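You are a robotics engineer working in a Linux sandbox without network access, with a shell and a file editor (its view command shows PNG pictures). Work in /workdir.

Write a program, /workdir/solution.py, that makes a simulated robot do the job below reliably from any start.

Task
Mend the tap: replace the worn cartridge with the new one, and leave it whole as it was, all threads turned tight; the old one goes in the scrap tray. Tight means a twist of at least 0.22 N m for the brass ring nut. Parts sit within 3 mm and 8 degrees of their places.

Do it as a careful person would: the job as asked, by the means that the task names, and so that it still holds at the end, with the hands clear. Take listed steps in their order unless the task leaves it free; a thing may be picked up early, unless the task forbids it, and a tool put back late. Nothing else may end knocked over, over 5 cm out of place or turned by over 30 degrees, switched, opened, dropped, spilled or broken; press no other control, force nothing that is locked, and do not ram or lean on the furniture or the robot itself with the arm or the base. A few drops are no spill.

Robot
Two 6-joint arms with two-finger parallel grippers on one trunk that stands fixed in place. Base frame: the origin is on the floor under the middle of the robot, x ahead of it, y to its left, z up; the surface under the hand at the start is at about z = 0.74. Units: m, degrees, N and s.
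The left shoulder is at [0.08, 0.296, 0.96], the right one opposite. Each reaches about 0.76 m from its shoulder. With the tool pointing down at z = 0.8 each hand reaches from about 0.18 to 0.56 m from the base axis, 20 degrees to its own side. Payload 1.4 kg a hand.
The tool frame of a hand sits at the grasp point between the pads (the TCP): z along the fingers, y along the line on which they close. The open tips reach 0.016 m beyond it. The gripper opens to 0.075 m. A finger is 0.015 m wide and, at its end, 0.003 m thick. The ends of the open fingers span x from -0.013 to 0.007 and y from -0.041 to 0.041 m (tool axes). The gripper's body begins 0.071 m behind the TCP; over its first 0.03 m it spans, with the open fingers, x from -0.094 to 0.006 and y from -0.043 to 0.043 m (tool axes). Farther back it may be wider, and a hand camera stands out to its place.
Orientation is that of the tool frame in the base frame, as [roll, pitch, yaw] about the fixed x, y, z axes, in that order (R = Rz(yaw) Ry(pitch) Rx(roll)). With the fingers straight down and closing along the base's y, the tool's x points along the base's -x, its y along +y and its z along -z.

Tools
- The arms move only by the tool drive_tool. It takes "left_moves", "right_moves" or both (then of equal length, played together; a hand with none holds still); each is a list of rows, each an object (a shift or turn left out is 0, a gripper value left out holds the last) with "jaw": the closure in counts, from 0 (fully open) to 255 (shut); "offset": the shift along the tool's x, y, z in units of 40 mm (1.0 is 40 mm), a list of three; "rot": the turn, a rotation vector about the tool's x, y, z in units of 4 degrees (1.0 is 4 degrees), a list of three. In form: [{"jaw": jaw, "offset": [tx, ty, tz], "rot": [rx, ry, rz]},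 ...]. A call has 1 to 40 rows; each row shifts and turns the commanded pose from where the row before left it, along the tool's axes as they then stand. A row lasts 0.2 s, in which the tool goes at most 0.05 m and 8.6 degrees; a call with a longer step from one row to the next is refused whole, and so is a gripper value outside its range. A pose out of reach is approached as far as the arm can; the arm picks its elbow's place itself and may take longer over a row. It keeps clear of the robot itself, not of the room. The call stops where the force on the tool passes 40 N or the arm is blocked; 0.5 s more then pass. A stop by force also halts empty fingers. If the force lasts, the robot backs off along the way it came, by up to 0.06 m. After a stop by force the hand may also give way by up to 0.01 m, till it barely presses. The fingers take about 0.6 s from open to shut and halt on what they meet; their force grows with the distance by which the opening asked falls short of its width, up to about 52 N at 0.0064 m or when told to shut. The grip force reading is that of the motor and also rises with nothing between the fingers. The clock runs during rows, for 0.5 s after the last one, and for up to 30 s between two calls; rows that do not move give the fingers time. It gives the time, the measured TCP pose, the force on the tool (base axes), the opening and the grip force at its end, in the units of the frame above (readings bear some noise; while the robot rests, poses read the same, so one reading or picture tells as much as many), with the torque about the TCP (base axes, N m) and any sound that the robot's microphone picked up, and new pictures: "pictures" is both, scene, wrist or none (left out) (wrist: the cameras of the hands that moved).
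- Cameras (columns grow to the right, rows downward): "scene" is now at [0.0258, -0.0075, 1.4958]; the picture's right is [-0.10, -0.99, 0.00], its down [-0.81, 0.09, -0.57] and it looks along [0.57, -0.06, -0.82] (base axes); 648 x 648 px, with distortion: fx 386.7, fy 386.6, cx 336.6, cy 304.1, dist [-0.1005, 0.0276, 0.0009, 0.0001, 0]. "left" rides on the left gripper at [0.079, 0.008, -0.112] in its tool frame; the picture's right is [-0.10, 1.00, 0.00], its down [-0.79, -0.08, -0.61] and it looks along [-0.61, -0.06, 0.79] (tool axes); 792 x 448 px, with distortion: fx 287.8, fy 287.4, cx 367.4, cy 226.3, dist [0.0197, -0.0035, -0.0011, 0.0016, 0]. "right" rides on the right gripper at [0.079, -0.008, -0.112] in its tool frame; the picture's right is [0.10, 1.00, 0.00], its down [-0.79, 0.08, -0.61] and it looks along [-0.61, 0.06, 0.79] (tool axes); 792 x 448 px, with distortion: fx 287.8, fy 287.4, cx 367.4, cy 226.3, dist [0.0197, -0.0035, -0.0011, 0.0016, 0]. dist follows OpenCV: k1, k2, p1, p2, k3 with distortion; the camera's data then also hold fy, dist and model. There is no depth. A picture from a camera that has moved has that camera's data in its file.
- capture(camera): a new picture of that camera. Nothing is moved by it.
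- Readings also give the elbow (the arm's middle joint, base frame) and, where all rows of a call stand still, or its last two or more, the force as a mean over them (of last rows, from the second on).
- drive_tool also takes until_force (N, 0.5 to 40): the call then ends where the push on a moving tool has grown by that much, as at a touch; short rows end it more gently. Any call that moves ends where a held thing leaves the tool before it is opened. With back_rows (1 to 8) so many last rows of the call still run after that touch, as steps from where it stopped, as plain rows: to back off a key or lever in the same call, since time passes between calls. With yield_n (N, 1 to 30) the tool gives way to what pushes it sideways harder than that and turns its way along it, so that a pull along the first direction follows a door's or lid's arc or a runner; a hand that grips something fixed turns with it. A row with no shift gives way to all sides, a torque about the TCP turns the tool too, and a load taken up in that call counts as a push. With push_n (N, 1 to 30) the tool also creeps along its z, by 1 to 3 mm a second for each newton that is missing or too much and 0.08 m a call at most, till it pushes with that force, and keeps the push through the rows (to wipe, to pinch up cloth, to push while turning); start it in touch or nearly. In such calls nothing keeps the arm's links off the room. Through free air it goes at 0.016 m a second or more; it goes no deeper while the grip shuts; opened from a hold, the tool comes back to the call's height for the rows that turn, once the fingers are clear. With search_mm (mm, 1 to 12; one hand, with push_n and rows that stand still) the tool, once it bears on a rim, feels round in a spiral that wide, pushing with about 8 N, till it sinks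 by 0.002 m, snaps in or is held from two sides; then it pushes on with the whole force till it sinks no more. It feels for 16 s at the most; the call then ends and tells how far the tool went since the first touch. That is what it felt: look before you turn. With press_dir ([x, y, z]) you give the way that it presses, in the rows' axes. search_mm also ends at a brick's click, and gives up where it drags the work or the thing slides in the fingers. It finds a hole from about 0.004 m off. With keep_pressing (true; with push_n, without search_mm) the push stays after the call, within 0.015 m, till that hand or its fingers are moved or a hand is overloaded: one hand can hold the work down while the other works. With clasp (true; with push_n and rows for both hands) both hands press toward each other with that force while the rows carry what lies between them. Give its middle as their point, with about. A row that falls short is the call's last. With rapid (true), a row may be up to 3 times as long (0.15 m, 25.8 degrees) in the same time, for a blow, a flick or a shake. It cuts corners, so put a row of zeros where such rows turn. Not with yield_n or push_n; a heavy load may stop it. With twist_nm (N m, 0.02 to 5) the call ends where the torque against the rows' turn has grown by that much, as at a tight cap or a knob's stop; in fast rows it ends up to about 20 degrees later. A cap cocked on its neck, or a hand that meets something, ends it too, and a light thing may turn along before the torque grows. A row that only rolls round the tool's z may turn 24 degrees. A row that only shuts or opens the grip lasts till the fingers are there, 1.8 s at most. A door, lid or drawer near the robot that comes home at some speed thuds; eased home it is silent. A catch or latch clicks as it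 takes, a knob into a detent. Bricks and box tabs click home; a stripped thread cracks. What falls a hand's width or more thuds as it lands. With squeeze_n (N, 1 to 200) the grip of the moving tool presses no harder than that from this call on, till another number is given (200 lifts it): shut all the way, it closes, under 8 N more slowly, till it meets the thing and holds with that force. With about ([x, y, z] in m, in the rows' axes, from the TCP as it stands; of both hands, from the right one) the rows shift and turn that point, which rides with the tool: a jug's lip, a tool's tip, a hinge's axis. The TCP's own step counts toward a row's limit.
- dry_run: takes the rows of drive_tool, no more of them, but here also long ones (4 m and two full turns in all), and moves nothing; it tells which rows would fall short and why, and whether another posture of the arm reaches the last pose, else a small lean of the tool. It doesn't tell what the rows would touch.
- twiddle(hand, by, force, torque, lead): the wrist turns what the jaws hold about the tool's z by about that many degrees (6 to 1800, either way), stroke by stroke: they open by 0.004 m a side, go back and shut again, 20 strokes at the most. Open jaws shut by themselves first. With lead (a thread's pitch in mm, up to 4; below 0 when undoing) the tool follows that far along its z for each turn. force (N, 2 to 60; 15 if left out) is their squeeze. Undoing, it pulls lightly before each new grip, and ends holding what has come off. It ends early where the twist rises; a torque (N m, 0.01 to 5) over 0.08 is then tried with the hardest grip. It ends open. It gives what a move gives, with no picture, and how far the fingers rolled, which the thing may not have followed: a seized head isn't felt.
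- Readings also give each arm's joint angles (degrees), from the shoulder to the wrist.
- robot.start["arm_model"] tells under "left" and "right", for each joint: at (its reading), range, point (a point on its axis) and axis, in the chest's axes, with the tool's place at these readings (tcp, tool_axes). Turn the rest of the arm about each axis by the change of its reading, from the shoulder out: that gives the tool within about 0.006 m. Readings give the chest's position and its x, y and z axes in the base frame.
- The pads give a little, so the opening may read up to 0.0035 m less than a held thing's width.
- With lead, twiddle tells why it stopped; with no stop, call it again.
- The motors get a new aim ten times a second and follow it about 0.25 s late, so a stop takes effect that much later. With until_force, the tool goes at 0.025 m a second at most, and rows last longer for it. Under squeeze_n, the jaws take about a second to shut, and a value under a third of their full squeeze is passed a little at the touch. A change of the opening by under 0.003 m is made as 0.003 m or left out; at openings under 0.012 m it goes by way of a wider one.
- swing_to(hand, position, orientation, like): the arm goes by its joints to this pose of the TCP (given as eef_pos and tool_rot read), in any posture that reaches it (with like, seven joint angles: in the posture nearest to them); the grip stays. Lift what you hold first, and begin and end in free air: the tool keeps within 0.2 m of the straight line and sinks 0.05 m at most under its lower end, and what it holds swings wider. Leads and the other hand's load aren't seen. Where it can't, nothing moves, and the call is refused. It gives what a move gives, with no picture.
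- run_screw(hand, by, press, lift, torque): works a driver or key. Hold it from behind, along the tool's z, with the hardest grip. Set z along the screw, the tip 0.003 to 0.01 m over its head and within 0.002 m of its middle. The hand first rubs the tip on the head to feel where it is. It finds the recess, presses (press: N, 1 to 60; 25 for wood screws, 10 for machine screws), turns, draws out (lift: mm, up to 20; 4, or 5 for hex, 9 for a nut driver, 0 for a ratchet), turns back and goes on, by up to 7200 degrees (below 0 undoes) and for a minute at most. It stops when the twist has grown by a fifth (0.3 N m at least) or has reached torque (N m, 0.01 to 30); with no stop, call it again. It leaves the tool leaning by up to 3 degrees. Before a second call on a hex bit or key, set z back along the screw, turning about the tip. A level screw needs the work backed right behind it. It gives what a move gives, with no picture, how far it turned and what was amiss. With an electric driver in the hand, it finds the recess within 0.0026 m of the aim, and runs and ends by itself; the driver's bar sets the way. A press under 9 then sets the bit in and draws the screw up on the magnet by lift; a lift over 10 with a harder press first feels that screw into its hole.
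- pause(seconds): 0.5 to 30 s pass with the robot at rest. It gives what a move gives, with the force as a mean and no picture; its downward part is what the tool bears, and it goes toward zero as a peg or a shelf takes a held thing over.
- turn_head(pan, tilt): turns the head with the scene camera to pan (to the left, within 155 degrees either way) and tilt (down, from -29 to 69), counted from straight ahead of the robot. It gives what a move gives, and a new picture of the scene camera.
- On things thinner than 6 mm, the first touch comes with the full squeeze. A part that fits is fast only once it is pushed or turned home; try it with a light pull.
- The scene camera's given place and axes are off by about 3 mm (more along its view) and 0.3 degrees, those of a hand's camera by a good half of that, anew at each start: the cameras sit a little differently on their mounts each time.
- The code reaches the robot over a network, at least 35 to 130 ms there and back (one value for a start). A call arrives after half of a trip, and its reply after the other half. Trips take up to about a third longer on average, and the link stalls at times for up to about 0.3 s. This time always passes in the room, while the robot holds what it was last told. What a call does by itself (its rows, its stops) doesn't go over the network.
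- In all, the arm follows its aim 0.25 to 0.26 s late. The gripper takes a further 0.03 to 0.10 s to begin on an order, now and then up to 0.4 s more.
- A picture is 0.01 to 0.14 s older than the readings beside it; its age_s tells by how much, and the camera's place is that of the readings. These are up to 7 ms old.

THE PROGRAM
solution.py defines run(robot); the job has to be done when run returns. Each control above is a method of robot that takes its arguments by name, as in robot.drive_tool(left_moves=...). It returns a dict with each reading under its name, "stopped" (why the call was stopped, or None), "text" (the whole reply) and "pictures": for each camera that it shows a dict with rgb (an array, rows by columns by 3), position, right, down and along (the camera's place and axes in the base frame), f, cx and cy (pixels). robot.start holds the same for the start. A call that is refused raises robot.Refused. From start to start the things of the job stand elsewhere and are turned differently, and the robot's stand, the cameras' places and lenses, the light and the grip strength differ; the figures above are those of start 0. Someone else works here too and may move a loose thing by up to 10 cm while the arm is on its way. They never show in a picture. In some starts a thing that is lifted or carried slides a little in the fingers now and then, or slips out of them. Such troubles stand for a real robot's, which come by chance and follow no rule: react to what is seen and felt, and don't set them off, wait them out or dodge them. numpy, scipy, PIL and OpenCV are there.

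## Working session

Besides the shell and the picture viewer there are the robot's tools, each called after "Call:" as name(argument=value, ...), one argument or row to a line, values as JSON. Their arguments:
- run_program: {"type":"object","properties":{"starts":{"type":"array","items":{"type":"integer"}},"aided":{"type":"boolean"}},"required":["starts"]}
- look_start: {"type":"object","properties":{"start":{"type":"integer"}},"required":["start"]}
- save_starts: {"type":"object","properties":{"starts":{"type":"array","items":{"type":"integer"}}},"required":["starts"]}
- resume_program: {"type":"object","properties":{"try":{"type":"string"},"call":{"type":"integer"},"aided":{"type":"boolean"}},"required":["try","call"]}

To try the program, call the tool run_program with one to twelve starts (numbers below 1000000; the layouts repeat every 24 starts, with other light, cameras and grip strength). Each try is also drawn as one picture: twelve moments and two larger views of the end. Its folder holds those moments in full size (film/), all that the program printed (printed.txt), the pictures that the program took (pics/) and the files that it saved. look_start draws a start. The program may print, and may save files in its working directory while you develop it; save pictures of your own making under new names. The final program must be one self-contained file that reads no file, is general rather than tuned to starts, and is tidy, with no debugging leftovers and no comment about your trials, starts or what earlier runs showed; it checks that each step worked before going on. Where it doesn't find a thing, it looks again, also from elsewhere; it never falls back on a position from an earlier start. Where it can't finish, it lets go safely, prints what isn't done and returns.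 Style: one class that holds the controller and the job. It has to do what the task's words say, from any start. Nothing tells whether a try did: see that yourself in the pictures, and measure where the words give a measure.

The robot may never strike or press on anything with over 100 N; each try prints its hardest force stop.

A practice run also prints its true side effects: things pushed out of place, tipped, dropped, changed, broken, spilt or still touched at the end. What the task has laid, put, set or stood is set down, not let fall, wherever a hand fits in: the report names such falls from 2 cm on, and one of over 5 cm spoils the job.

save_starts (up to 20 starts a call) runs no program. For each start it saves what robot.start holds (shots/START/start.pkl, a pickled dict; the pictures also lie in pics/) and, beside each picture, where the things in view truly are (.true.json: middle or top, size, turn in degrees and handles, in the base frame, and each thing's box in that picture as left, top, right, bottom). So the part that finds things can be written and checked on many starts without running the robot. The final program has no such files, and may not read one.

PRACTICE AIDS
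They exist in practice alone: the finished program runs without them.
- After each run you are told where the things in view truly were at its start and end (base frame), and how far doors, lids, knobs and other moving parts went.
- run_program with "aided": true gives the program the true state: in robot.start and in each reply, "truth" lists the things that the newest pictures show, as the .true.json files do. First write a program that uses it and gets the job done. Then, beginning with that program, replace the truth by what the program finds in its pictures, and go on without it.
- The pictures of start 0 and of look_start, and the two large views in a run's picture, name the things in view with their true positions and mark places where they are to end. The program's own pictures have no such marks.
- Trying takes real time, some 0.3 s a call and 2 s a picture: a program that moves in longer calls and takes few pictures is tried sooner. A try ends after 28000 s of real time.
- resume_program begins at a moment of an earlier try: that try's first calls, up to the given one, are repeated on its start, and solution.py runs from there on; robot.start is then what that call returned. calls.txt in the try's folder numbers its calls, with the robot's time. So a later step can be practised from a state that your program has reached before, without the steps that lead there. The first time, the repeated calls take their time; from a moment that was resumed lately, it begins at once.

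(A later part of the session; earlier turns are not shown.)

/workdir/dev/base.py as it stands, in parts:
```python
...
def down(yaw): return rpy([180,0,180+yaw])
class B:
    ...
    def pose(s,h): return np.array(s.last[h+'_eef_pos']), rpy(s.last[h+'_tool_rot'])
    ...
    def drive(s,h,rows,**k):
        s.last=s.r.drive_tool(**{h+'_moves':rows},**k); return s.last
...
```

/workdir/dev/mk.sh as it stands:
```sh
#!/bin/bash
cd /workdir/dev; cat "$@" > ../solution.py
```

View /tmp/a.png

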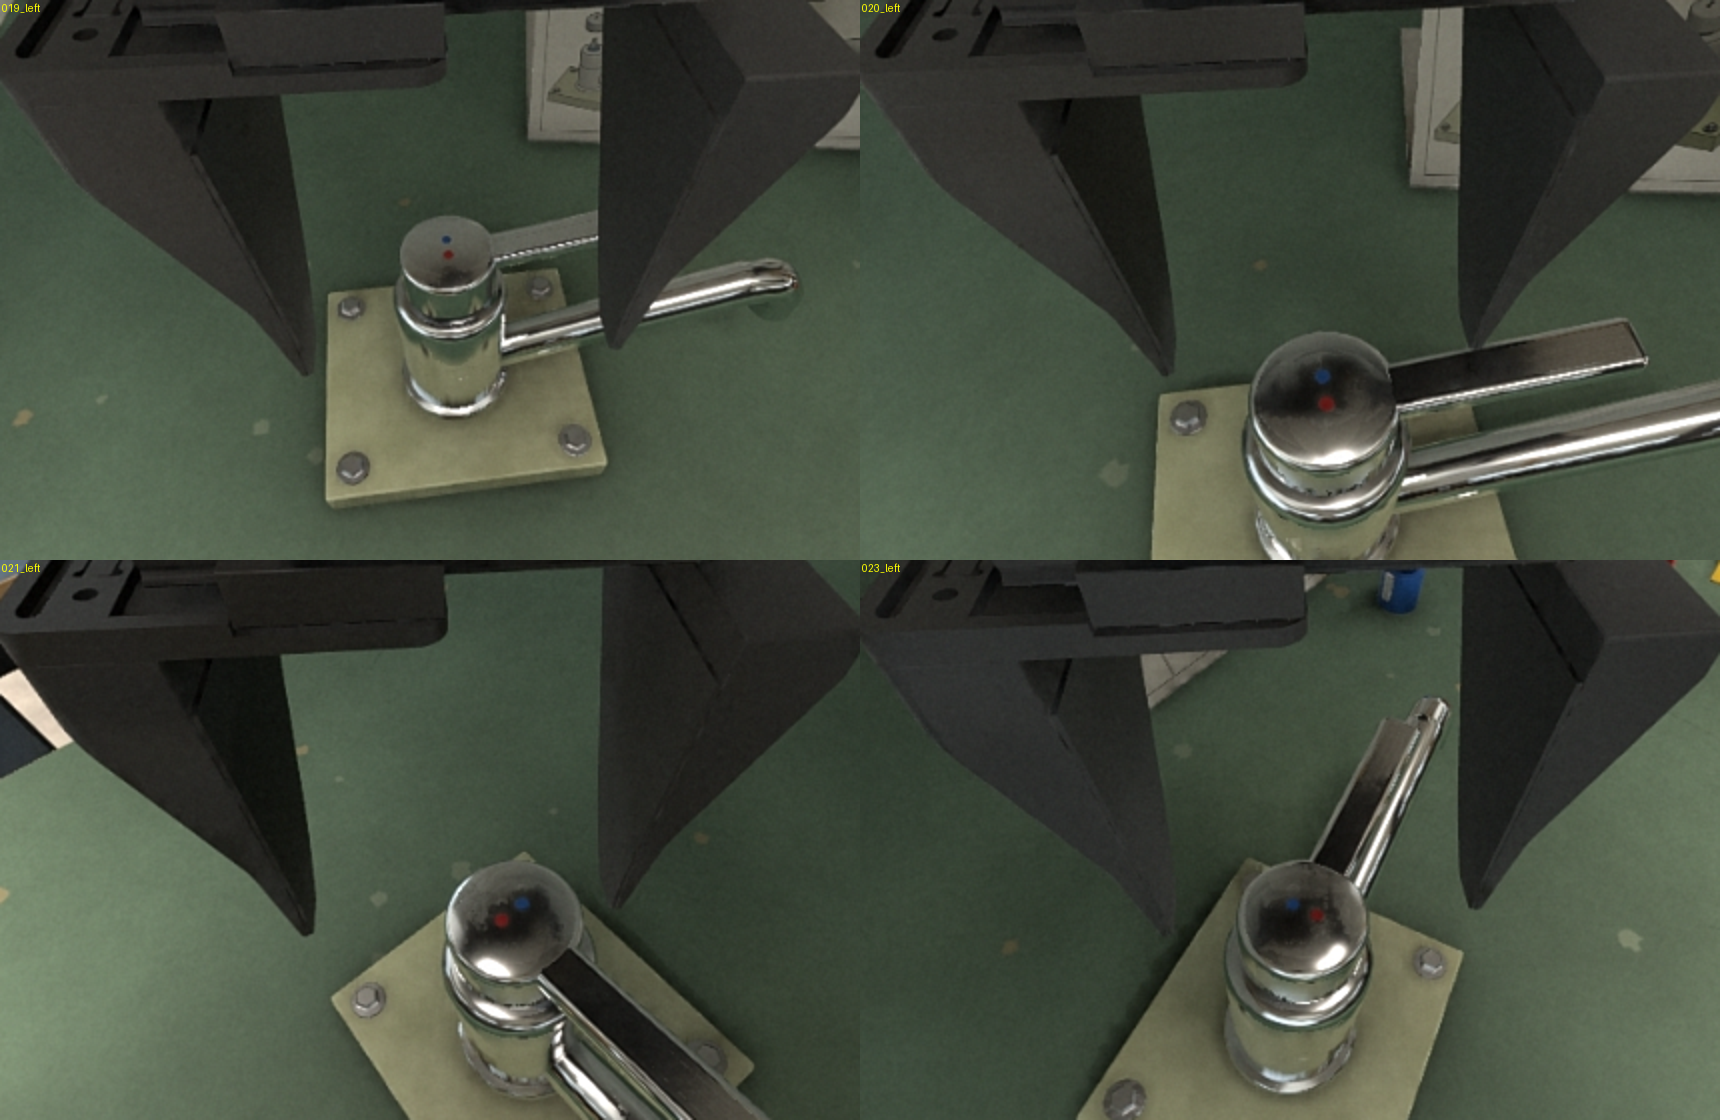

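```bash
cd /workdir/dev; cat > kin.py <<'EOF'
class Kin:
    IDX=[0,1,3,4,5,6]
    def __init__(s, m, chest):
        s.at=np.array(m['at'])[s.IDX]; s.rng=np.array(m['range'])[s.IDX]
        s.pt=np.array(m['point'])[s.IDX]+chest
        s.ax=np.array(m['axis'])[s.IDX]; s.ax/=np.linalg.norm(s.ax,axis=1)[:,None]
        s.tcp=np.array(m['tcp'])+chest
        s.R=Rot.from_matrix(np.array(m['tool_axes']).T).as_matrix()
    def fk(s,q):
        R=np.eye(3); t=np.zeros(3); P=[];A=[]
        for i in range(6):
            P.append(R@s.pt[i]+t); A.append(R@s.ax[i])
            Ri=Rot.from_rotvec(s.ax[i]*np.radians(q[i]-s.at[i])).as_matrix()
            t=t+R@(s.pt[i]-Ri@s.pt[i]); R=R@Ri
        p=R@s.tcp+t; P=np.array(P);A=np.array(A)
        J=np.vstack([np.cross(A,p-P).T,A.T])
        return p,R@s.R,J
    def ik(s,p,R,q0=None):
        q=np.array(s.at if q0 is None else q0,float)
        for i in range(60):
            pp,RR,J=s.fk(q)
            e=np.r_[p-pp,Rot.from_matrix(R@RR.T).as_rotvec()]
            if np.abs(e).max()<1e-5: break
            dq=np.linalg.solve(J.T@J+1e-5*np.eye(6),J.T@e)
            dq*=min(1,0.3/np.abs(dq).max())
            q=q+np.degrees(dq); q[2]=max(q[2],12)
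        return q,np.abs(e).max()
EOF
cat base.py kin.py > /tmp/t.py; cat >> /tmp/t.py <<'EOF'
d=pickle.load(open('/workdir/shots/3/start.pkl','rb'))
for h in ('left','right'):
    k=Kin(d['arm_model'][h],np.array(d['chest position']))
    print(k.fk(k.at)[0],d[h+'_eef_pos'])
k=Kin(d['arm_model']['left'],np.array(d['chest position']))
p,R,J=k.fk([10.6, 46.0, 54.0, 81.7, 89.9, -48.2]); print(p,Rot.from_matrix(R).as_euler('xyz',degrees=True))
for r in np.arange(0.1,0.62,0.04):
    ok=[]
    for z in np.arange(0.74,1.1,0.005):
        q,e=k.ik(np.array([0.06+r,0.3,z]),down(0))
        if e<1e-4 and (q>=k.rng[:,0]).all() and (q<=k.rng[:,1]).all(): ok.append((z,q))
    if ok: print(round(r,2),round(ok[0][0],3),round(ok[-1][0],3),ok[0][1],ok[-1][1])
import json
for s in range(24):
    T={}
    for c in ['scene','left','right']:
        for t in json.load(open(f'/workdir/shots/{s}/pics/000_{c}.true.json'))['things']:
            if 'centre' in t: T[t['name']]=np.array(t['centre'][:2])
    print(s,[(n[:6],round(np.linalg.norm(T[n]-[0.06,0.3]),2).item(),round(np.linalg.norm(T[n]-[0.06,-0.3]),2).item()) for n in ('chrome dome','new cartridge','scrap tray') if n in T])
EOF
python3 /tmp/t.py
```

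```text
[0.3216 0.2346 1.0267] [0.3218, 0.2344, 1.0267]
[ 0.3972 -0.3008  0.885 ] [0.3974, -0.301, 0.8849]
[0.4838 0.2538 0.9207] [-178.6695   -1.0552  121.1954]
0.1 0.74 1.0 [  0.0436  10.0411 165.6789   4.2851  90.0001   0.0374] [  0.0436 -27.9462 120.9812  86.9703  90.0001   0.0374]
0.14 0.74 1.02 [  0.0355  15.5137 156.483    8.0085  90.0001   0.0293] [  0.0353 -18.3721 110.7904  87.5868  90.0001   0.0292]
0.18 0.74 1.03 [  0.03    20.7644 147.0056  12.2352  90.0001   0.0238] [  0.028   -9.4184 101.8149  87.6089  90.0002   0.0218]
0.22 0.74 1.035 [  0.0267  26.006  137.1643  16.8349  90.0001   0.0206] [ 0.0263 -0.631  92.6897 87.9465 90.0001  0.0202]
0.26 0.74 1.03 [  0.0236  31.385  126.833   21.7872  90.0001   0.0174] [ 0.0236  7.9661 84.6651 87.374  90.0001  0.0174]
0.3 0.74 1.02 [  0.0215  37.0194 115.8395  27.1463  90.0001   0.0153] [ 0.0215 16.8062 76.1195 87.0795 90.0001  0.0153]
0.34 0.74 1.005 [  0.0198  43.0677 103.9101  33.0274  90.0001   0.0136] [ 0.0196 26.1797 66.5601 87.2653 90.0001  0.0134]
0.38 0.74 0.98 [ 0.0185 49.7718 90.5785 39.6549 90.0001  0.0123] [ 0.0185 36.3048 56.6269 87.0735 90.0001  0.0123]
0.42 0.74 0.945 [ 0.0174 57.6038 74.8984 47.5031 90.0001  0.0112] [ 0.0174 48.1341 44.4354 87.4357 90.0001  0.0112]
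0.46 0.74 0.885 [ 0.0164 67.8854 54.1809 57.9389 90.0001  0.0102] [ 0.0164 63.5078 29.4244 87.0729 90.0001  0.0102]
0 [('chrome', 0.44, 0.66), ('new ca', 0.59, 0.63), ('scrap ', 0.72, 0.44)]
1 [('chrome', 0.44, 0.66), ('new ca', 0.54, 0.35), ('scrap ', 0.68, 0.51)]
2 [('chrome', 0.48, 0.77), ('new ca', 0.56, 0.44), ('scrap ', 0.72, 0.43)]
3 [('chrome', 0.43, 0.7), ('new ca', 0.67, 0.54), ('scrap ', 0.68, 0.35)]
4 [('chrome', 0.43, 0.74), ('new ca', 0.59, 0.45), ('scrap ', 0.48, 0.52)]
5 [('chrome', 0.43, 0.7), ('new ca', 0.57, 0.71), ('scrap ', 0.74, 0.5)]
6 [('chrome', 0.43, 0.74), ('new ca', 0.28, 0.61), ('scrap ', 0.58, 0.41)]
7 [('chrome', 0.43, 0.78), ('new ca', 0.48, 0.68), ('scrap ', 0.62, 0.4)]
8 [('chrome', 0.43, 0.7), ('new ca', 0.65, 0.6), ('scrap ', 0.77, 0.55)]
9 [('chrome', 0.71, 0.47), ('new ca', 0.83, 0.43), ('scrap ', 0.73, 0.32)]
10 [('chrome', 0.43, 0.7), ('new ca', 0.52, 0.5)]
11 [('chrome', 0.43, 0.78), ('new ca', 0.56, 0.54), ('scrap ', 0.37, 0.43)]
12 [('chrome', 0.43, 0.74), ('new ca', 0.52, 0.52), ('scrap ', 0.64, 0.5)]
13 [('chrome', 0.43, 0.78), ('new ca', 0.47, 0.56), ('scrap ', 0.63, 0.58)]
14 [('chrome', 0.44, 0.66), ('new ca', 0.6, 0.54), ('scrap ', 0.74, 0.55)]
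15 [('chrome', 0.34, 0.89), ('new ca', 0.38, 0.85)]
16 [('chrome', 0.43, 0.7), ('new ca', 0.63, 0.43), ('scrap ', 0.71, 0.38)]
17 [('chrome', 0.43, 0.7), ('new ca', 0.44, 0.58), ('scrap ', 0.8, 0.52)]
18 [('chrome', 0.43, 0.78), ('new ca', 0.55, 0.59), ('scrap ', 0.5, 0.38)]
19 [('chrome', 0.43, 0.7), ('new ca', 0.54, 0.6), ('scrap ', 0.78, 0.55)]
20 [('chrome', 0.44, 0.66), ('new ca', 0.58, 0.56), ('scrap ', 0.37, 0.4)]
21 [('chrome', 0.43, 0.7), ('new ca', 0.51, 0.53), ('scrap ', 0.58, 0.36)]
22 [('chrome', 0.48, 0.73), ('new ca', 0.48, 0.58), ('scrap ', 0.65, 0.38)]
23 [('chrome', 0.43, 0.7), ('new ca', 0.55, 0.42), ('scrap ', 0.69, 0.53)]
```

```bash
cd /workdir/dev; cat > cam.py <<'EOF'
import json
class Cam:
    def __init__(s,d):
        s.rgb=d.get('rgb'); s.p=np.array(d['position'],float)
        s.R=Rot.from_matrix(np.array([d['right'],d['down'],d['along']],float).T).as_matrix()
        s.K=np.array([[d['f'],0,d['cx']],[0,d.get('fy',d['f']),d['cy']],[0,0,1.]]); s.dist=np.array(d['dist'],float)
    def proj(s,X):
        X=np.asarray(X,float); c=(X.reshape(-1,3)-s.p)@s.R
        x=c[:,0]/c[:,2]; y=c[:,1]/c[:,2]; r2=x*x+y*y; k1,k2,p1,p2,k3=s.dist
        g=1+r2*(k1+r2*(k2+r2*k3))
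        u=x*g+2*p1*x*y+p2*(r2+2*x*x); v=y*g+p1*(r2+2*y*y)+2*p2*x*y
        return np.stack([u*s.K[0,0]+s.K[0,2],v*s.K[1,1]+s.K[1,2]],-1).reshape(X.shape[:-1]+(2,))
    def ray(s,uv):
        n=cv2.undistortPoints(np.asarray(uv,float).reshape(-1,1,2),s.K,s.dist).reshape(-1,2)
        return np.c_[n,np.ones(len(n))]@s.R.T
    def hit(s,uv,z):
        d=s.ray(uv); return s.p+d*((z-s.p[2])/d[:,2:3])
def load(f):
    d=json.load(open(f+'.json')); d['rgb']=cv2.imread(f+'.png')[:,:,::-1].copy(); return Cam(d)
EOF
cat base.py cam.py > /tmp/t.py; cat >> /tmp/t.py <<'EOF'
ims=[]
for s,c in ((14,(0.49,0.2)),(13,(0.49,0.35)),(20,(0.49,0.2)),(21,(0.49,0.25))):
    C=load(f'/workdir/shots/{s}/pics/000_scene')
    g=np.arange(-200,200)*0.0005
    X=np.stack(np.broadcast_arrays(c[0]-g[:,None],c[1]-g[None,:],0.752),-1)
    uv=C.proj(X).astype(np.float32)
    im=cv2.remap(C.rgb,uv[...,0],uv[...,1],cv2.INTER_CUBIC)
    for t in range(0,400,20): im[t,:6]=255; im[:6,t]=255
    im[200,:]=im[200,:]//2; im[:,200]=im[:,200]//2
    ims.append(im)
cv2.imwrite('/tmp/a.png',np.hstack(ims)[:,:,::-1])
EOF
python3 /tmp/t.py
```

```text
(no output)
```

View /tmp/a.png

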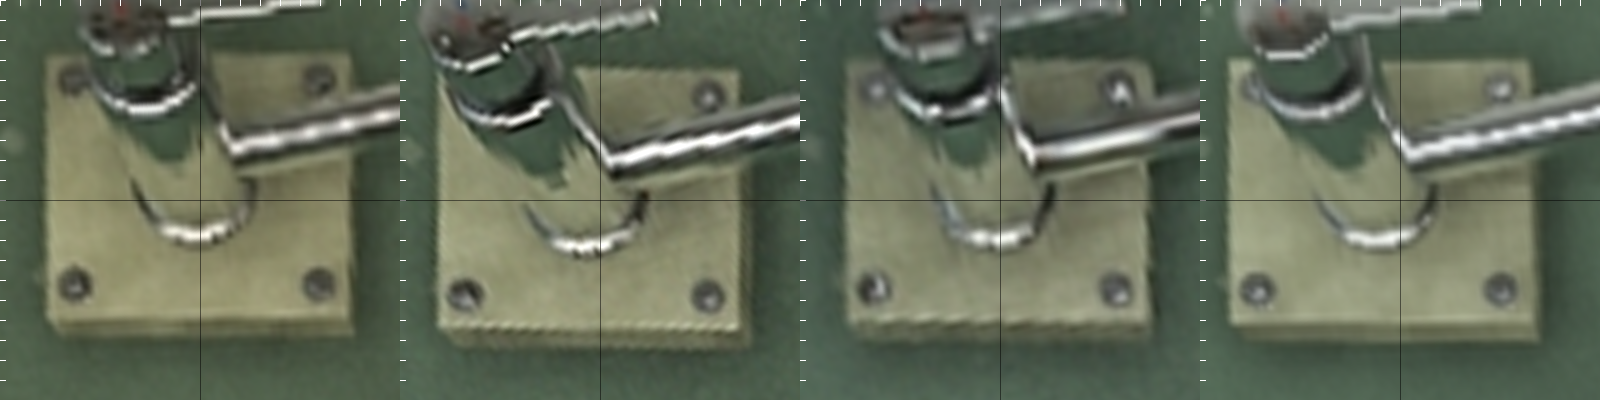

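```bash
cd /workdir; python3 - <<'EOF'
import cv2,numpy as np
a=cv2.imread('runs/003_start3/pics/019_left.png')[105:275,285:455]
b=cv2.imread('runs/003_start3/pics/021_left.png')[20:190,300:470]
def f(a):
    x=a.astype(np.float32)+5
    rg=np.log(x[...,2]/x[...,1]); bg=np.log(x[...,0]/x[...,1])
    g=lambda v: cv2.cvtColor(np.clip(160+v*300,0,255).astype(np.uint8),cv2.COLOR_GRAY2BGR)
    return np.hstack([cv2.resize(i,None,fx=3.5,fy=3.5,interpolation=cv2.INTER_NEAREST) for i in (a,g(rg),g(bg))])
cv2.imwrite('/tmp/a.png',np.vstack([f(a),f(b)]))
EOF
```

```text
(no output)
```

View /tmp/a.png

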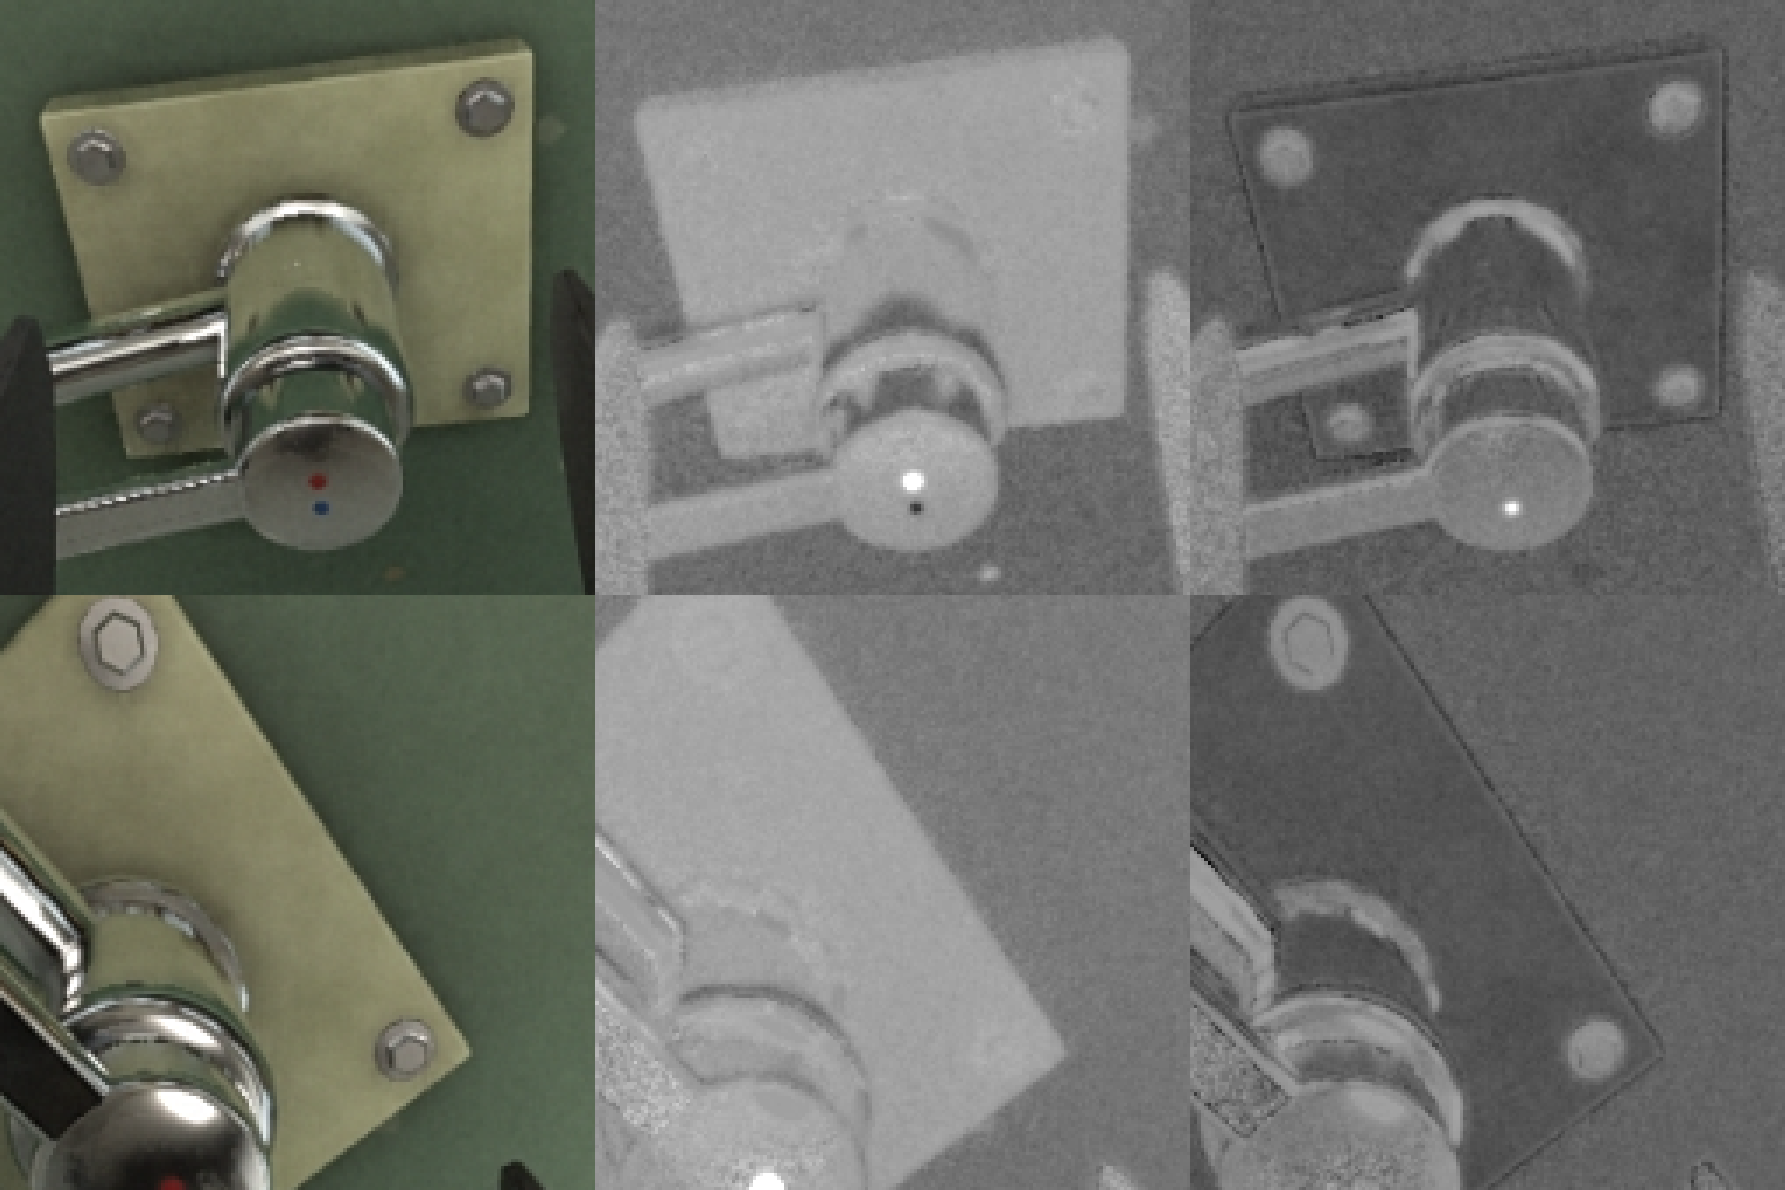

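```bash
cd /workdir/dev; cat > trk.py <<'EOF'
def rz(a): return Rot.from_euler('z',a,degrees=True).as_matrix()
def unit(v): return v/np.linalg.norm(v,axis=-1,keepdims=True)
def samp(img,uv):
    uv=np.asarray(uv,np.float32); sh=uv.shape[:-1]; f=uv.reshape(-1,2)
    from scipy.ndimage import map_coordinates
    return map_coordinates(img,[f[:,1],f[:,0]],order=1,cval=np.nan).reshape(sh)
def feats(C):
    x=C.rgb.astype(np.float32); C.Y=x@np.float32([0.299,0.587,0.114])
    b=cv2.GaussianBlur(x,(0,0),0.8)+4
    rg=np.log(b[...,0]/b[...,1]); bg=np.log(b[...,2]/b[...,1])
    m=(rg<-0.12)&(bg<-0.05)&(bg-rg<0.35)&(bg-rg>-0.25)&(C.Y>35)
    C.rg=rg-np.median(rg[m]); C.bg=bg-np.median(bg[m]); C.Yt=np.median(C.Y[m])
    C.plate=((C.rg>0.13)&(C.rg<0.5)&(C.bg<0.06)&(C.bg>-0.45)&(C.Y>0.6*C.Yt)).astype(np.float32)
    C.table=((abs(C.rg)<0.13)&(abs(C.bg)<0.15)).astype(np.float32)
PL=dict(a=0.075,b=0.065,h=0.014,bx=0.061,by=0.051,br=0.008)
def plate_pts(P=PL):
    X=[];T=[];O=[]
    for o,half,other in (((1,0,0),P['a'],P['b']),((-1,0,0),P['a'],P['b']),((0,1,0),P['b'],P['a']),((0,-1,0),P['b'],P['a'])):
        o=np.array(o,float); t=np.cross([0,0,1],o)
        for u in np.linspace(-0.94,0.94,32): X.append(o*half+t*u*other+[0,0,P['h']]);T.append(t);O.append(o)
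    return np.array(X),np.array(T),np.array(O)
def bolts(P=PL): return np.array([[sx*P['bx'],sy*P['by'],P['h']+0.001] for sx in(1,-1) for sy in (1,-1)])
def moved(C,p0,R0,x,piv):
    dR=Rot.from_rotvec(x[3:6]).as_matrix(); C.p=piv+dR@(p0-piv)+x[:3]; C.R=dR@R0
def normals(C,X,T,O):
    u=C.proj(X); t=unit(C.proj(X+1e-4*T)-u); n=np.c_[t[:,1],-t[:,0]]
    n*=np.sign(((C.proj(X+1e-4*O)-u)*n).sum(1))[:,None]; return u,t,n
def edges(img,u,t,n,L,sig=None):
    s=np.arange(-L-1,L+1.01,0.5)
    pr=samp(img,u[:,None,None]+n[:,None,None]*s[None,:,None,None]+t[:,None,None]*np.array([-1,0,1.])[None,None,:,None]).mean(2)
    d=pr[:,:-2]-pr[:,2:]; d=np.nan_to_num(d); d=(d[:,:-2]+2*d[:,1:-1]+d[:,2:])/4; s=s[2:-2]
    k=np.argmax(d[:,1:-1]*np.exp(-0.5*(s[1:-1]/(sig or L))**2),1)+1; i=np.arange(len(u))
    a,b,c=d[i,k-1],d[i,k],d[i,k+1]
    off=s[k]+0.25*np.clip((a-c)/np.minimum(a-2*b+c,-1e-6),-1,1)
    return off,b
def coarse(C,L=56):
    X,T,O=plate_pts(); X,T,O=X[::2],T[::2],O[::2]
    u,t,n=normals(C,X,T,O); c=C.proj(np.array([0,0,PL['h']]))
    pad=400; A=np.pad(cv2.GaussianBlur(C.plate,(0,0),1.5),pad); G=np.pad(cv2.GaussianBlur(C.table,(0,0),1.5),pad)
    below=np.maximum(0,((C.proj(X-[0,0,PL['h']])-u)*n).sum(1))
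    g=np.arange(-L,L+1,2); best=(-1,)
    for a in (-5,-2.5,0,2.5,5):
      for sc in (0.95,1,1.05):
        M=sc*rz(a)[:2,:2]; S=np.zeros((len(g),len(g)),np.float32)
        pi=np.rint((u-4*n-c)@M.T+c).astype(int)+pad; po=np.rint((u+(4+below[:,None])*n-c)@M.T+c).astype(int)+pad
        for (x,y),(x2,y2) in zip(pi,po):
            if min(x,y,x2,y2)<L or max(x,x2)+L>=A.shape[1] or max(y,y2)+L>=A.shape[0]: continue
            S+=A[y-L:y+L+1:2,x-L:x+L+1:2]*G[y2-L:y2+L+1:2,x2-L:x2+L+1:2]
        k=np.unravel_index(S.argmax(),S.shape)
        if S[k]>best[0]: best=(S[k],(u-c)@M.T+c+[g[k[1]],g[k[0]]])
    return X,best[1],best[0]
def solve(res,x,its=4):
    for _ in range(its):
        r=res(x); J=np.stack([(res(x+1e-5*e)-r)/1e-5 for e in np.eye(len(x))],1)
        x=x-np.linalg.solve(J.T@J,J.T@r)
    return x,np.linalg.inv(J.T@J)
def blob(C,X,r):
    u=C.proj(X); rp=r*C.K[0,0]/np.linalg.norm(X-C.p)*1.15; k=int(rp*1.5)+3
    x0,y0=np.rint(u).astype(int)
    if x0-k<0 or y0-k<0 or x0+k>=C.Y.shape[1] or y0+k>=C.Y.shape[0]: return None
    g=np.linspace(-1.55*r,1.55*r,31); W=X+np.stack(np.broadcast_arrays(g[:,None],g[None,:],0),-1)
    v=samp(C.bg,C.proj(W)); rr=np.hypot(g[:,None],g[None,:])/r
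    ring=(rr>1.3)&(rr<1.55); lo=np.nanmedian(v[ring]); hi=np.nanmedian(v[rr<0.6])
    if hi-lo<0.15 or np.mean(v[ring]>lo+0.5*(hi-lo))>0.03 or np.isnan(v[rr<1.55]).any(): return None
    w=np.clip((v-lo)/(hi-lo)*2.5-0.75,0,1)*(rr<1.45); w=np.nan_to_num(w)
    return C.proj((W*w[...,None]).sum((0,1))/w.sum())
def track(C,piv,sp=0.008,sr=0.07,L=56):
    feats(C); p0,R0=C.p.copy(),C.R.copy(); pw=np.r_[[1/sp]*3,[1/sr]*3]
    X,U,sc=coarse(C,L)
    def res(x): moved(C,p0,R0,x,piv); return np.r_[(C.proj(X)-U).ravel()/8,x*pw]
    x,_=solve(res,np.zeros(6)); X,T,O=plate_pts(); Bo=bolts()
    for L in (8,5,3,2,2):
        moved(C,p0,R0,x,piv); u,t,n=normals(C,X,T,O)
        below=((C.proj(X-[0,0,PL['h']])-u)*n).sum(1)
        off,st=edges(C.Y,u,t,n,L); e=u+n*off[:,None]
        ok=(samp(C.plate,e-3*n)>0.5)&(samp(C.table,e+n*(3.5+np.maximum(below,0))[:,None])>0.5)&(st>3)
        w=ok*np.where((below>0.3)&(below<3.5),0.25,1)/(1+(off/(0.4*L))**2)
        bs=[(b,blob(C,b,PL['br'])) for b in Bo]; bs=[b for b in bs if b[1] is not None]
        BX=np.array([b[0] for b in bs]).reshape(-1,3); BU=np.array([b[1] for b in bs]).reshape(-1,2)
        def res(x):
            moved(C,p0,R0,x,piv)
            return np.r_[((C.proj(X)-e)*n).sum(1)*w/0.5,(C.proj(BX)-BU).ravel()/0.4,x*pw]
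        x,cov=solve(res,x,2)
    moved(C,p0,R0,x,piv)
    r=((C.proj(X)-e)*n).sum(1)
    C.obs=dict(e=e,n=n,w=w,BX=BX,BU=BU,x=x,cov=cov,rms=np.sqrt(np.sum((r*w)**2)/np.sum(w**2)),sc=sc,r=r,br=(C.proj(BX)-BU))
    return x
def to_tap(C,o,yaw):
    M=rz(yaw); C.p=M.T@(C.p-o); C.R=M.T@C.R
EOF
cat base.py cam.py trk.py > /tmp/t.py; cat >> /tmp/t.py <<'EOF'
import glob
for f in ['000','019','020','021','023']:
    C=load(f'/workdir/runs/003_start3/pics/{f}_left'); to_tap(C,np.array([0.49,0.25,0.74]),-90)
    t=time.time(); x=track(C,C.p+C.R[:,2]*0.137); o=C.obs
    print(f,x[:3]*1e3,np.degrees(x[3:]),'sd',np.sqrt(np.diag(o['cov']))*[1e3,1e3,1e3,57,57,57],(o['w']>0).sum(),round(o['rms'],2),o['br'].round(2).ravel(),round(time.time()-t,2))
EOF
python3 /tmp/t.py
```

```text
000 [-1.1742 -1.2282 -5.6073] [-3.9481  1.7169 -1.2682] sd [2.0144 0.9639 1.0055 0.2298 0.3411 0.1538] 103 0.12 [-0.64 -0.37  0.09  0.31  0.29 -0.37] 0.07
019 [ 0.2507 -2.3647 -4.6493] [-3.9658  1.2113 -1.5114] sd [1.2681 0.7139 0.4689 0.2125 0.3164 0.1141] 105 0.12 [-0.75 -0.14  0.38  0.36  0.58 -0.46] 0.04
020 [ -0.9951 -13.0331 -18.4311] [-7.144   1.3792 -1.492 ] sd [1.6408 0.8524 0.2404 0.3285 0.5517 0.0793] 93 0.18 [-1.22 -1.19  0.47  0.82  0.86 -1.69] 0.04
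021 [ 3.2173 -2.4369 -6.9257] [-3.9869  0.7567 -1.6646] sd [0.9466 1.1454 0.2951 0.3866 0.3294 0.0718] 90 0.15 [-0.   -1.83  0.83  0.16] 0.04
023 [-3.7937 -0.6049 -6.1195] [-4.2555  1.4429 -1.2087] sd [0.6924 1.0678 0.2539 0.3451 0.2355 0.0606] 112 0.14 [-0.86  0.27  1.51 -0.35 -0.26 -1.9 ] 0.05
```

```bash
cd /workdir/dev; cat > ex.py <<'EOF'
def rv(R): return np.degrees(Rot.from_matrix(R).as_rotvec())
class E(B):
    def __init__(s,robot,h,o,yaw):
        B.__init__(s,robot); s.h=h; s.o=np.array(o,float); s.yaw=yaw; s.dp=np.zeros(3); s.dR=np.eye(3)
    def show(s,tag=''):
        o=s.last;h=s.h
        extra=[l for l in o['text'].split('\n') if not l.startswith(('time_s','left_','right_','chest','head')) and 'joints allow' not in l]
        p,R=s.true()
        print(tag,'t',o['time_s'],'p',((p-s.o)*1e3).round(1),'r',rv(R@down(0).T).round(1),'F',o[h+'_ft_force'],'T',o[h+'_wrist_torque'],'w',o[h+'_width'],o[h+'_finger_force'],o['stopped'],extra)
    def true(s):
        p,R=s.pose(s.h); return p+s.dp,s.dR@R
    def look(s,tag=''):
        o=s.r.capture(camera=s.h); d=o['pictures'][s.h]; s.cap=o
        C=Cam(d); p,R=s.pose(s.h); pc,Rc=R.T@(C.p-p),R.T@C.R
        pt,Rt=s.true(); C.p=pt+Rt@pc; C.R=Rt@Rc
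        to_tap(C,s.o,s.yaw); M=rz(s.yaw)
        track(C,M.T@(pt-s.o))
        Rt=M@C.R@Rc.T; pt=M@C.p+s.o-Rt@pc
        if (C.obs['w']>0).sum()>25: s.dp=pt-p; s.dR=Rt@R.T
        print('  look',tag,'true',((pt-s.o)*1e3).round(1),rv(Rt@down(0).T).round(1),'corr',(s.dp*1e3).round(1),rv(s.dR).round(1),'n',(C.obs['w']>0).sum(),len(C.obs['BX']),'rms',round(C.obs['rms'],2),'q',[s.last[s.h+'_joint angles'][i] for i in (0,1,3,4,5,6)])
        return C
    def to(s,p,R,v=0.015,w=7,settle=1,jaw=None,**k):
        p0,R0=s.pose(s.h)
        rows=s.rows(p0,R0,s.o+np.array(p)-s.dp,s.dR.T@R,v,w,jaw)+[{}]*settle
        while len(rows)>40: s.drive(s.h,rows[:40]); rows=rows[40:]
        return s.drive(s.h,rows,**k)
    def by(s,d,v=0.01,settle=0,**k):
        p0,R0=s.pose(s.h)
        return s.drive(s.h,s.rows(p0,R0,p0+np.array(d),R0,v)+[{}]*settle,**k)
    def servo(s,p,R,n=3):
        for i in range(n): s.to(p,R); s.look()
    def grip(s,j,**k): return s.drive(s.h,[{'jaw':j}]+[{}]*2,**k)
    def tr(s,*names):
        for t in s.cap.get('truth',[]) if 1 else []:
            if any(n in t['name'] for n in names): print('   TRUTH',t['name'],t.get('centre'),t['size'],t['yaw'],t.get('tilt'),t.get('foot_top_z'))
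EOF
cat > e2.py <<'EOF'
def run(robot):
    b=E(robot,'left',[0.49,0.25,0.74],-90)
    b.to([-0.06,0,0.2],down(0)); b.look()
    b.to([-0.06,0,0.18],down(-70)); b.look()
    b.servo([0,0,0.175],down(-80),3)
    for ax in range(3):
        for sg in (1,1,1,1,-1,-1,-1,-1,-1,-1,1,1):
            b.by(np.eye(3)[ax]*0.002*sg); b.show(f'ax{ax} {sg}')
        b.look()
    b.servo([0,0,0.165],down(-90),2)
    b.servo([0,0,0.130],down(-90),3)
    b.grip(255); b.show('grip'); b.look(); b.tr('lever')
    for i in range(10):
        b.by([0,0,0.005],v=0.0025); b.show('pull')
    b.look(); b.tr('lever','dome','worn','nut')
    b.to([-0.02,0,0.2],down(-90)); b.look(); b.tr('lever','dome','worn','nut')
    b.to([-0.17,0.1,0.2],down(-90)); b.look(); b.tr('lever','dome','worn','nut')
EOF
./mk.sh base.py cam.py trk.py ex.py e2.py
```

```text
(no output)
```

Call:
run_program(
  starts=[4],
  aided=true,
)

```text
start 4: the program ran to its end; ended at 61 s after 76 calls; force stops 0; side effects: mt lever is still touched; picture: runs/004_start4/film.png
truly, at the start (base frame, m): new cartridge middle [0.472, -0.116, 0.773], turned 128.0 degrees; chrome dome middle [0.49, 0.3, 0.832], turned -90.0 degrees; tap lever middle [0.49, 0.268, 0.871], turned -90.0 degrees; scrap tray top [0.455, 0.033, 0.744], turned -86.0 degrees; 60 mm tile wedge middle [0.305, -0.31, 0.746], turned -99.0 degrees; scrap tray middle [0.455, 0.033, 0.755], turned -86.0 degrees
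truly, at the end (base frame, m): new cartridge middle [0.472, -0.116, 0.773], turned 128.0 degrees; chrome dome middle [0.49, 0.3, 0.832], turned -90.0 degrees; tap lever middle [0.309, 0.363, 0.947], turned -90.0 degrees; worn cartridge middle [0.489, 0.3, 0.838], turned -90.0 degrees; scrap tray top [0.455, 0.033, 0.744], turned -86.0 degrees; 60 mm tile wedge middle [0.305, -0.31, 0.746], turned -99.0 degrees; scrap tray middle [0.455, 0.033, 0.755], turned -86.0 degrees
p [  0.2  -1.2 127.4] r [ -0.3   1.1 -90.2] F [-11.5, 1.9, -5.3] T [0.01, -0.72, -0.09] w 0.0409 52.9 None []
pull t 48.3 p [  0.3  -1.2 127.7] r [ -0.5   1.2 -90.2] F [-11.2, 1.3, -6.8] T [-0.01, -0.56, -0.11] w 0.0412 53.3 None []
pull t 49.5 p [  0.2  -1.  137.5] r [ -0.8   1.7 -90.2] F [-2.3, 1.7, -2.1] T [-0.01, -0.04, 0.01] w 0.0412 54.0 None ['heard: pop']
pull t 50.6 p [  0.1  -1.2 141.1] r [ -0.9   1.8 -90.2] F [-3.7, 0.5, -2.4] T [-0.01, -0.04, -0.04] w 0.0412 52.8 None []
pull t 51.8 p [ -1.5  -0.2 144.2] r [ -1.2   2.1 -90.1] F [-0.8, 0.6, -2.9] T [0.02, -0.05, 0.04] w 0.0412 53.5 None []
pull t 52.9 p [ -3.3  -0.6 147.3] r [ -1.6   2.7 -90.1] F [-2.2, -0.1, -3.8] T [0.0, -0.03, -0.02] w 0.0412 53.5 None []
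pull t 54.1 p [ -3.7  -0.5 151.4] r [ -1.8   2.8 -90. ] F [-1.1, 1.4, -2.7] T [-0.01, -0.04, -0.03] w 0.0412 52.8 None []
pull t 55.2 p [ -3.9  -0.2 156. ] r [ -1.8   2.9 -90.1] F [0.1, 0.1, -3.7] T [0.0, -0.04, -0.02] w 0.0412 52.6 None []
pull t 56.4 p [ -3.5   0.4 160.9] r [ -1.8   2.9 -90. ] F [-4.7, 1.4, -4.3] T [0.03, -0.03, -0.01] w 0.0412 52.9 None []
  look  true [ -3.3  -0.2 160.2] [ -1.9   2.6 -90.2] corr [  2.4 -52.1  -2.5] [ 0.9 -2.9 -1.2] n 91 3 rms 0.17 q [5.3, 42.8, 63.6, 79.4, 89.0, -83.8]
   TRUTH brass ring nut [0.49, 0.3, 0.83] [0.047, 0.047, 0.027] -90.0 0 [0.816, 0.843]
   TRUTH chrome dome [0.49, 0.3, 0.832] [0.054, 0.054, 0.034] -90.0 0 [0.815, 0.849]
   TRUTH tap lever [0.486, 0.268, 0.904] [0.107, 0.042, 0.033] -90.0 2 [0.886, 0.922]
   TRUTH worn cartridge [0.489, 0.3, 0.838] [0.035, 0.037, 0.066] -90.0 0 [0.805, 0.871]
  look  true [ -9.5   4.1 206.2] [ -1.2  -0.  -90.3] corr [  8.5 -47.8  -0.1] [ 0. -1. -1.] n 96 4 rms 0.25 q [5.4, 34.6, 66.9, 80.1, 89.0, -83.8]
   TRUTH brass ring nut [0.49, 0.3, 0.83] [0.047, 0.047, 0.027] -90.0 0 [0.816, 0.843]
   TRUTH chrome dome [0.49, 0.3, 0.832] [0.054, 0.054, 0.034] -90.0 0 [0.815, 0.849]
   TRUTH tap lever [0.473, 0.269, 0.949] [0.107, 0.042, 0.033] -90.0 2 [0.931, 0.966]
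   TRUTH worn cartridge [0.489, 0.3, 0.838] [0.035, 0.037, 0.066] -90.0 0 [0.805, 0.871]
  look  true [-180.8   94.   204.9] [  2.1  -0.3 -90.4] corr [  0.6 -49.3   0.3] [ 1.8 -2.7 -1.4] n 102 3 rms 0.15 q [-11.5, -2.1, 114.6, 68.7, 89.6, -100.5]
   TRUTH chrome dome [0.49, 0.3, 0.832] [0.054, 0.054, 0.034] -90.0 0 [0.815, 0.849]
   TRUTH tap lever [0.309, 0.363, 0.947] [0.107, 0.042, 0.033] -90.0 2 [0.929, 0.965]
   TRUTH worn cartridge [0.489, 0.3, 0.838] [0.035, 0.037, 0.066] -90.0 0 [0.805, 0.871]
```

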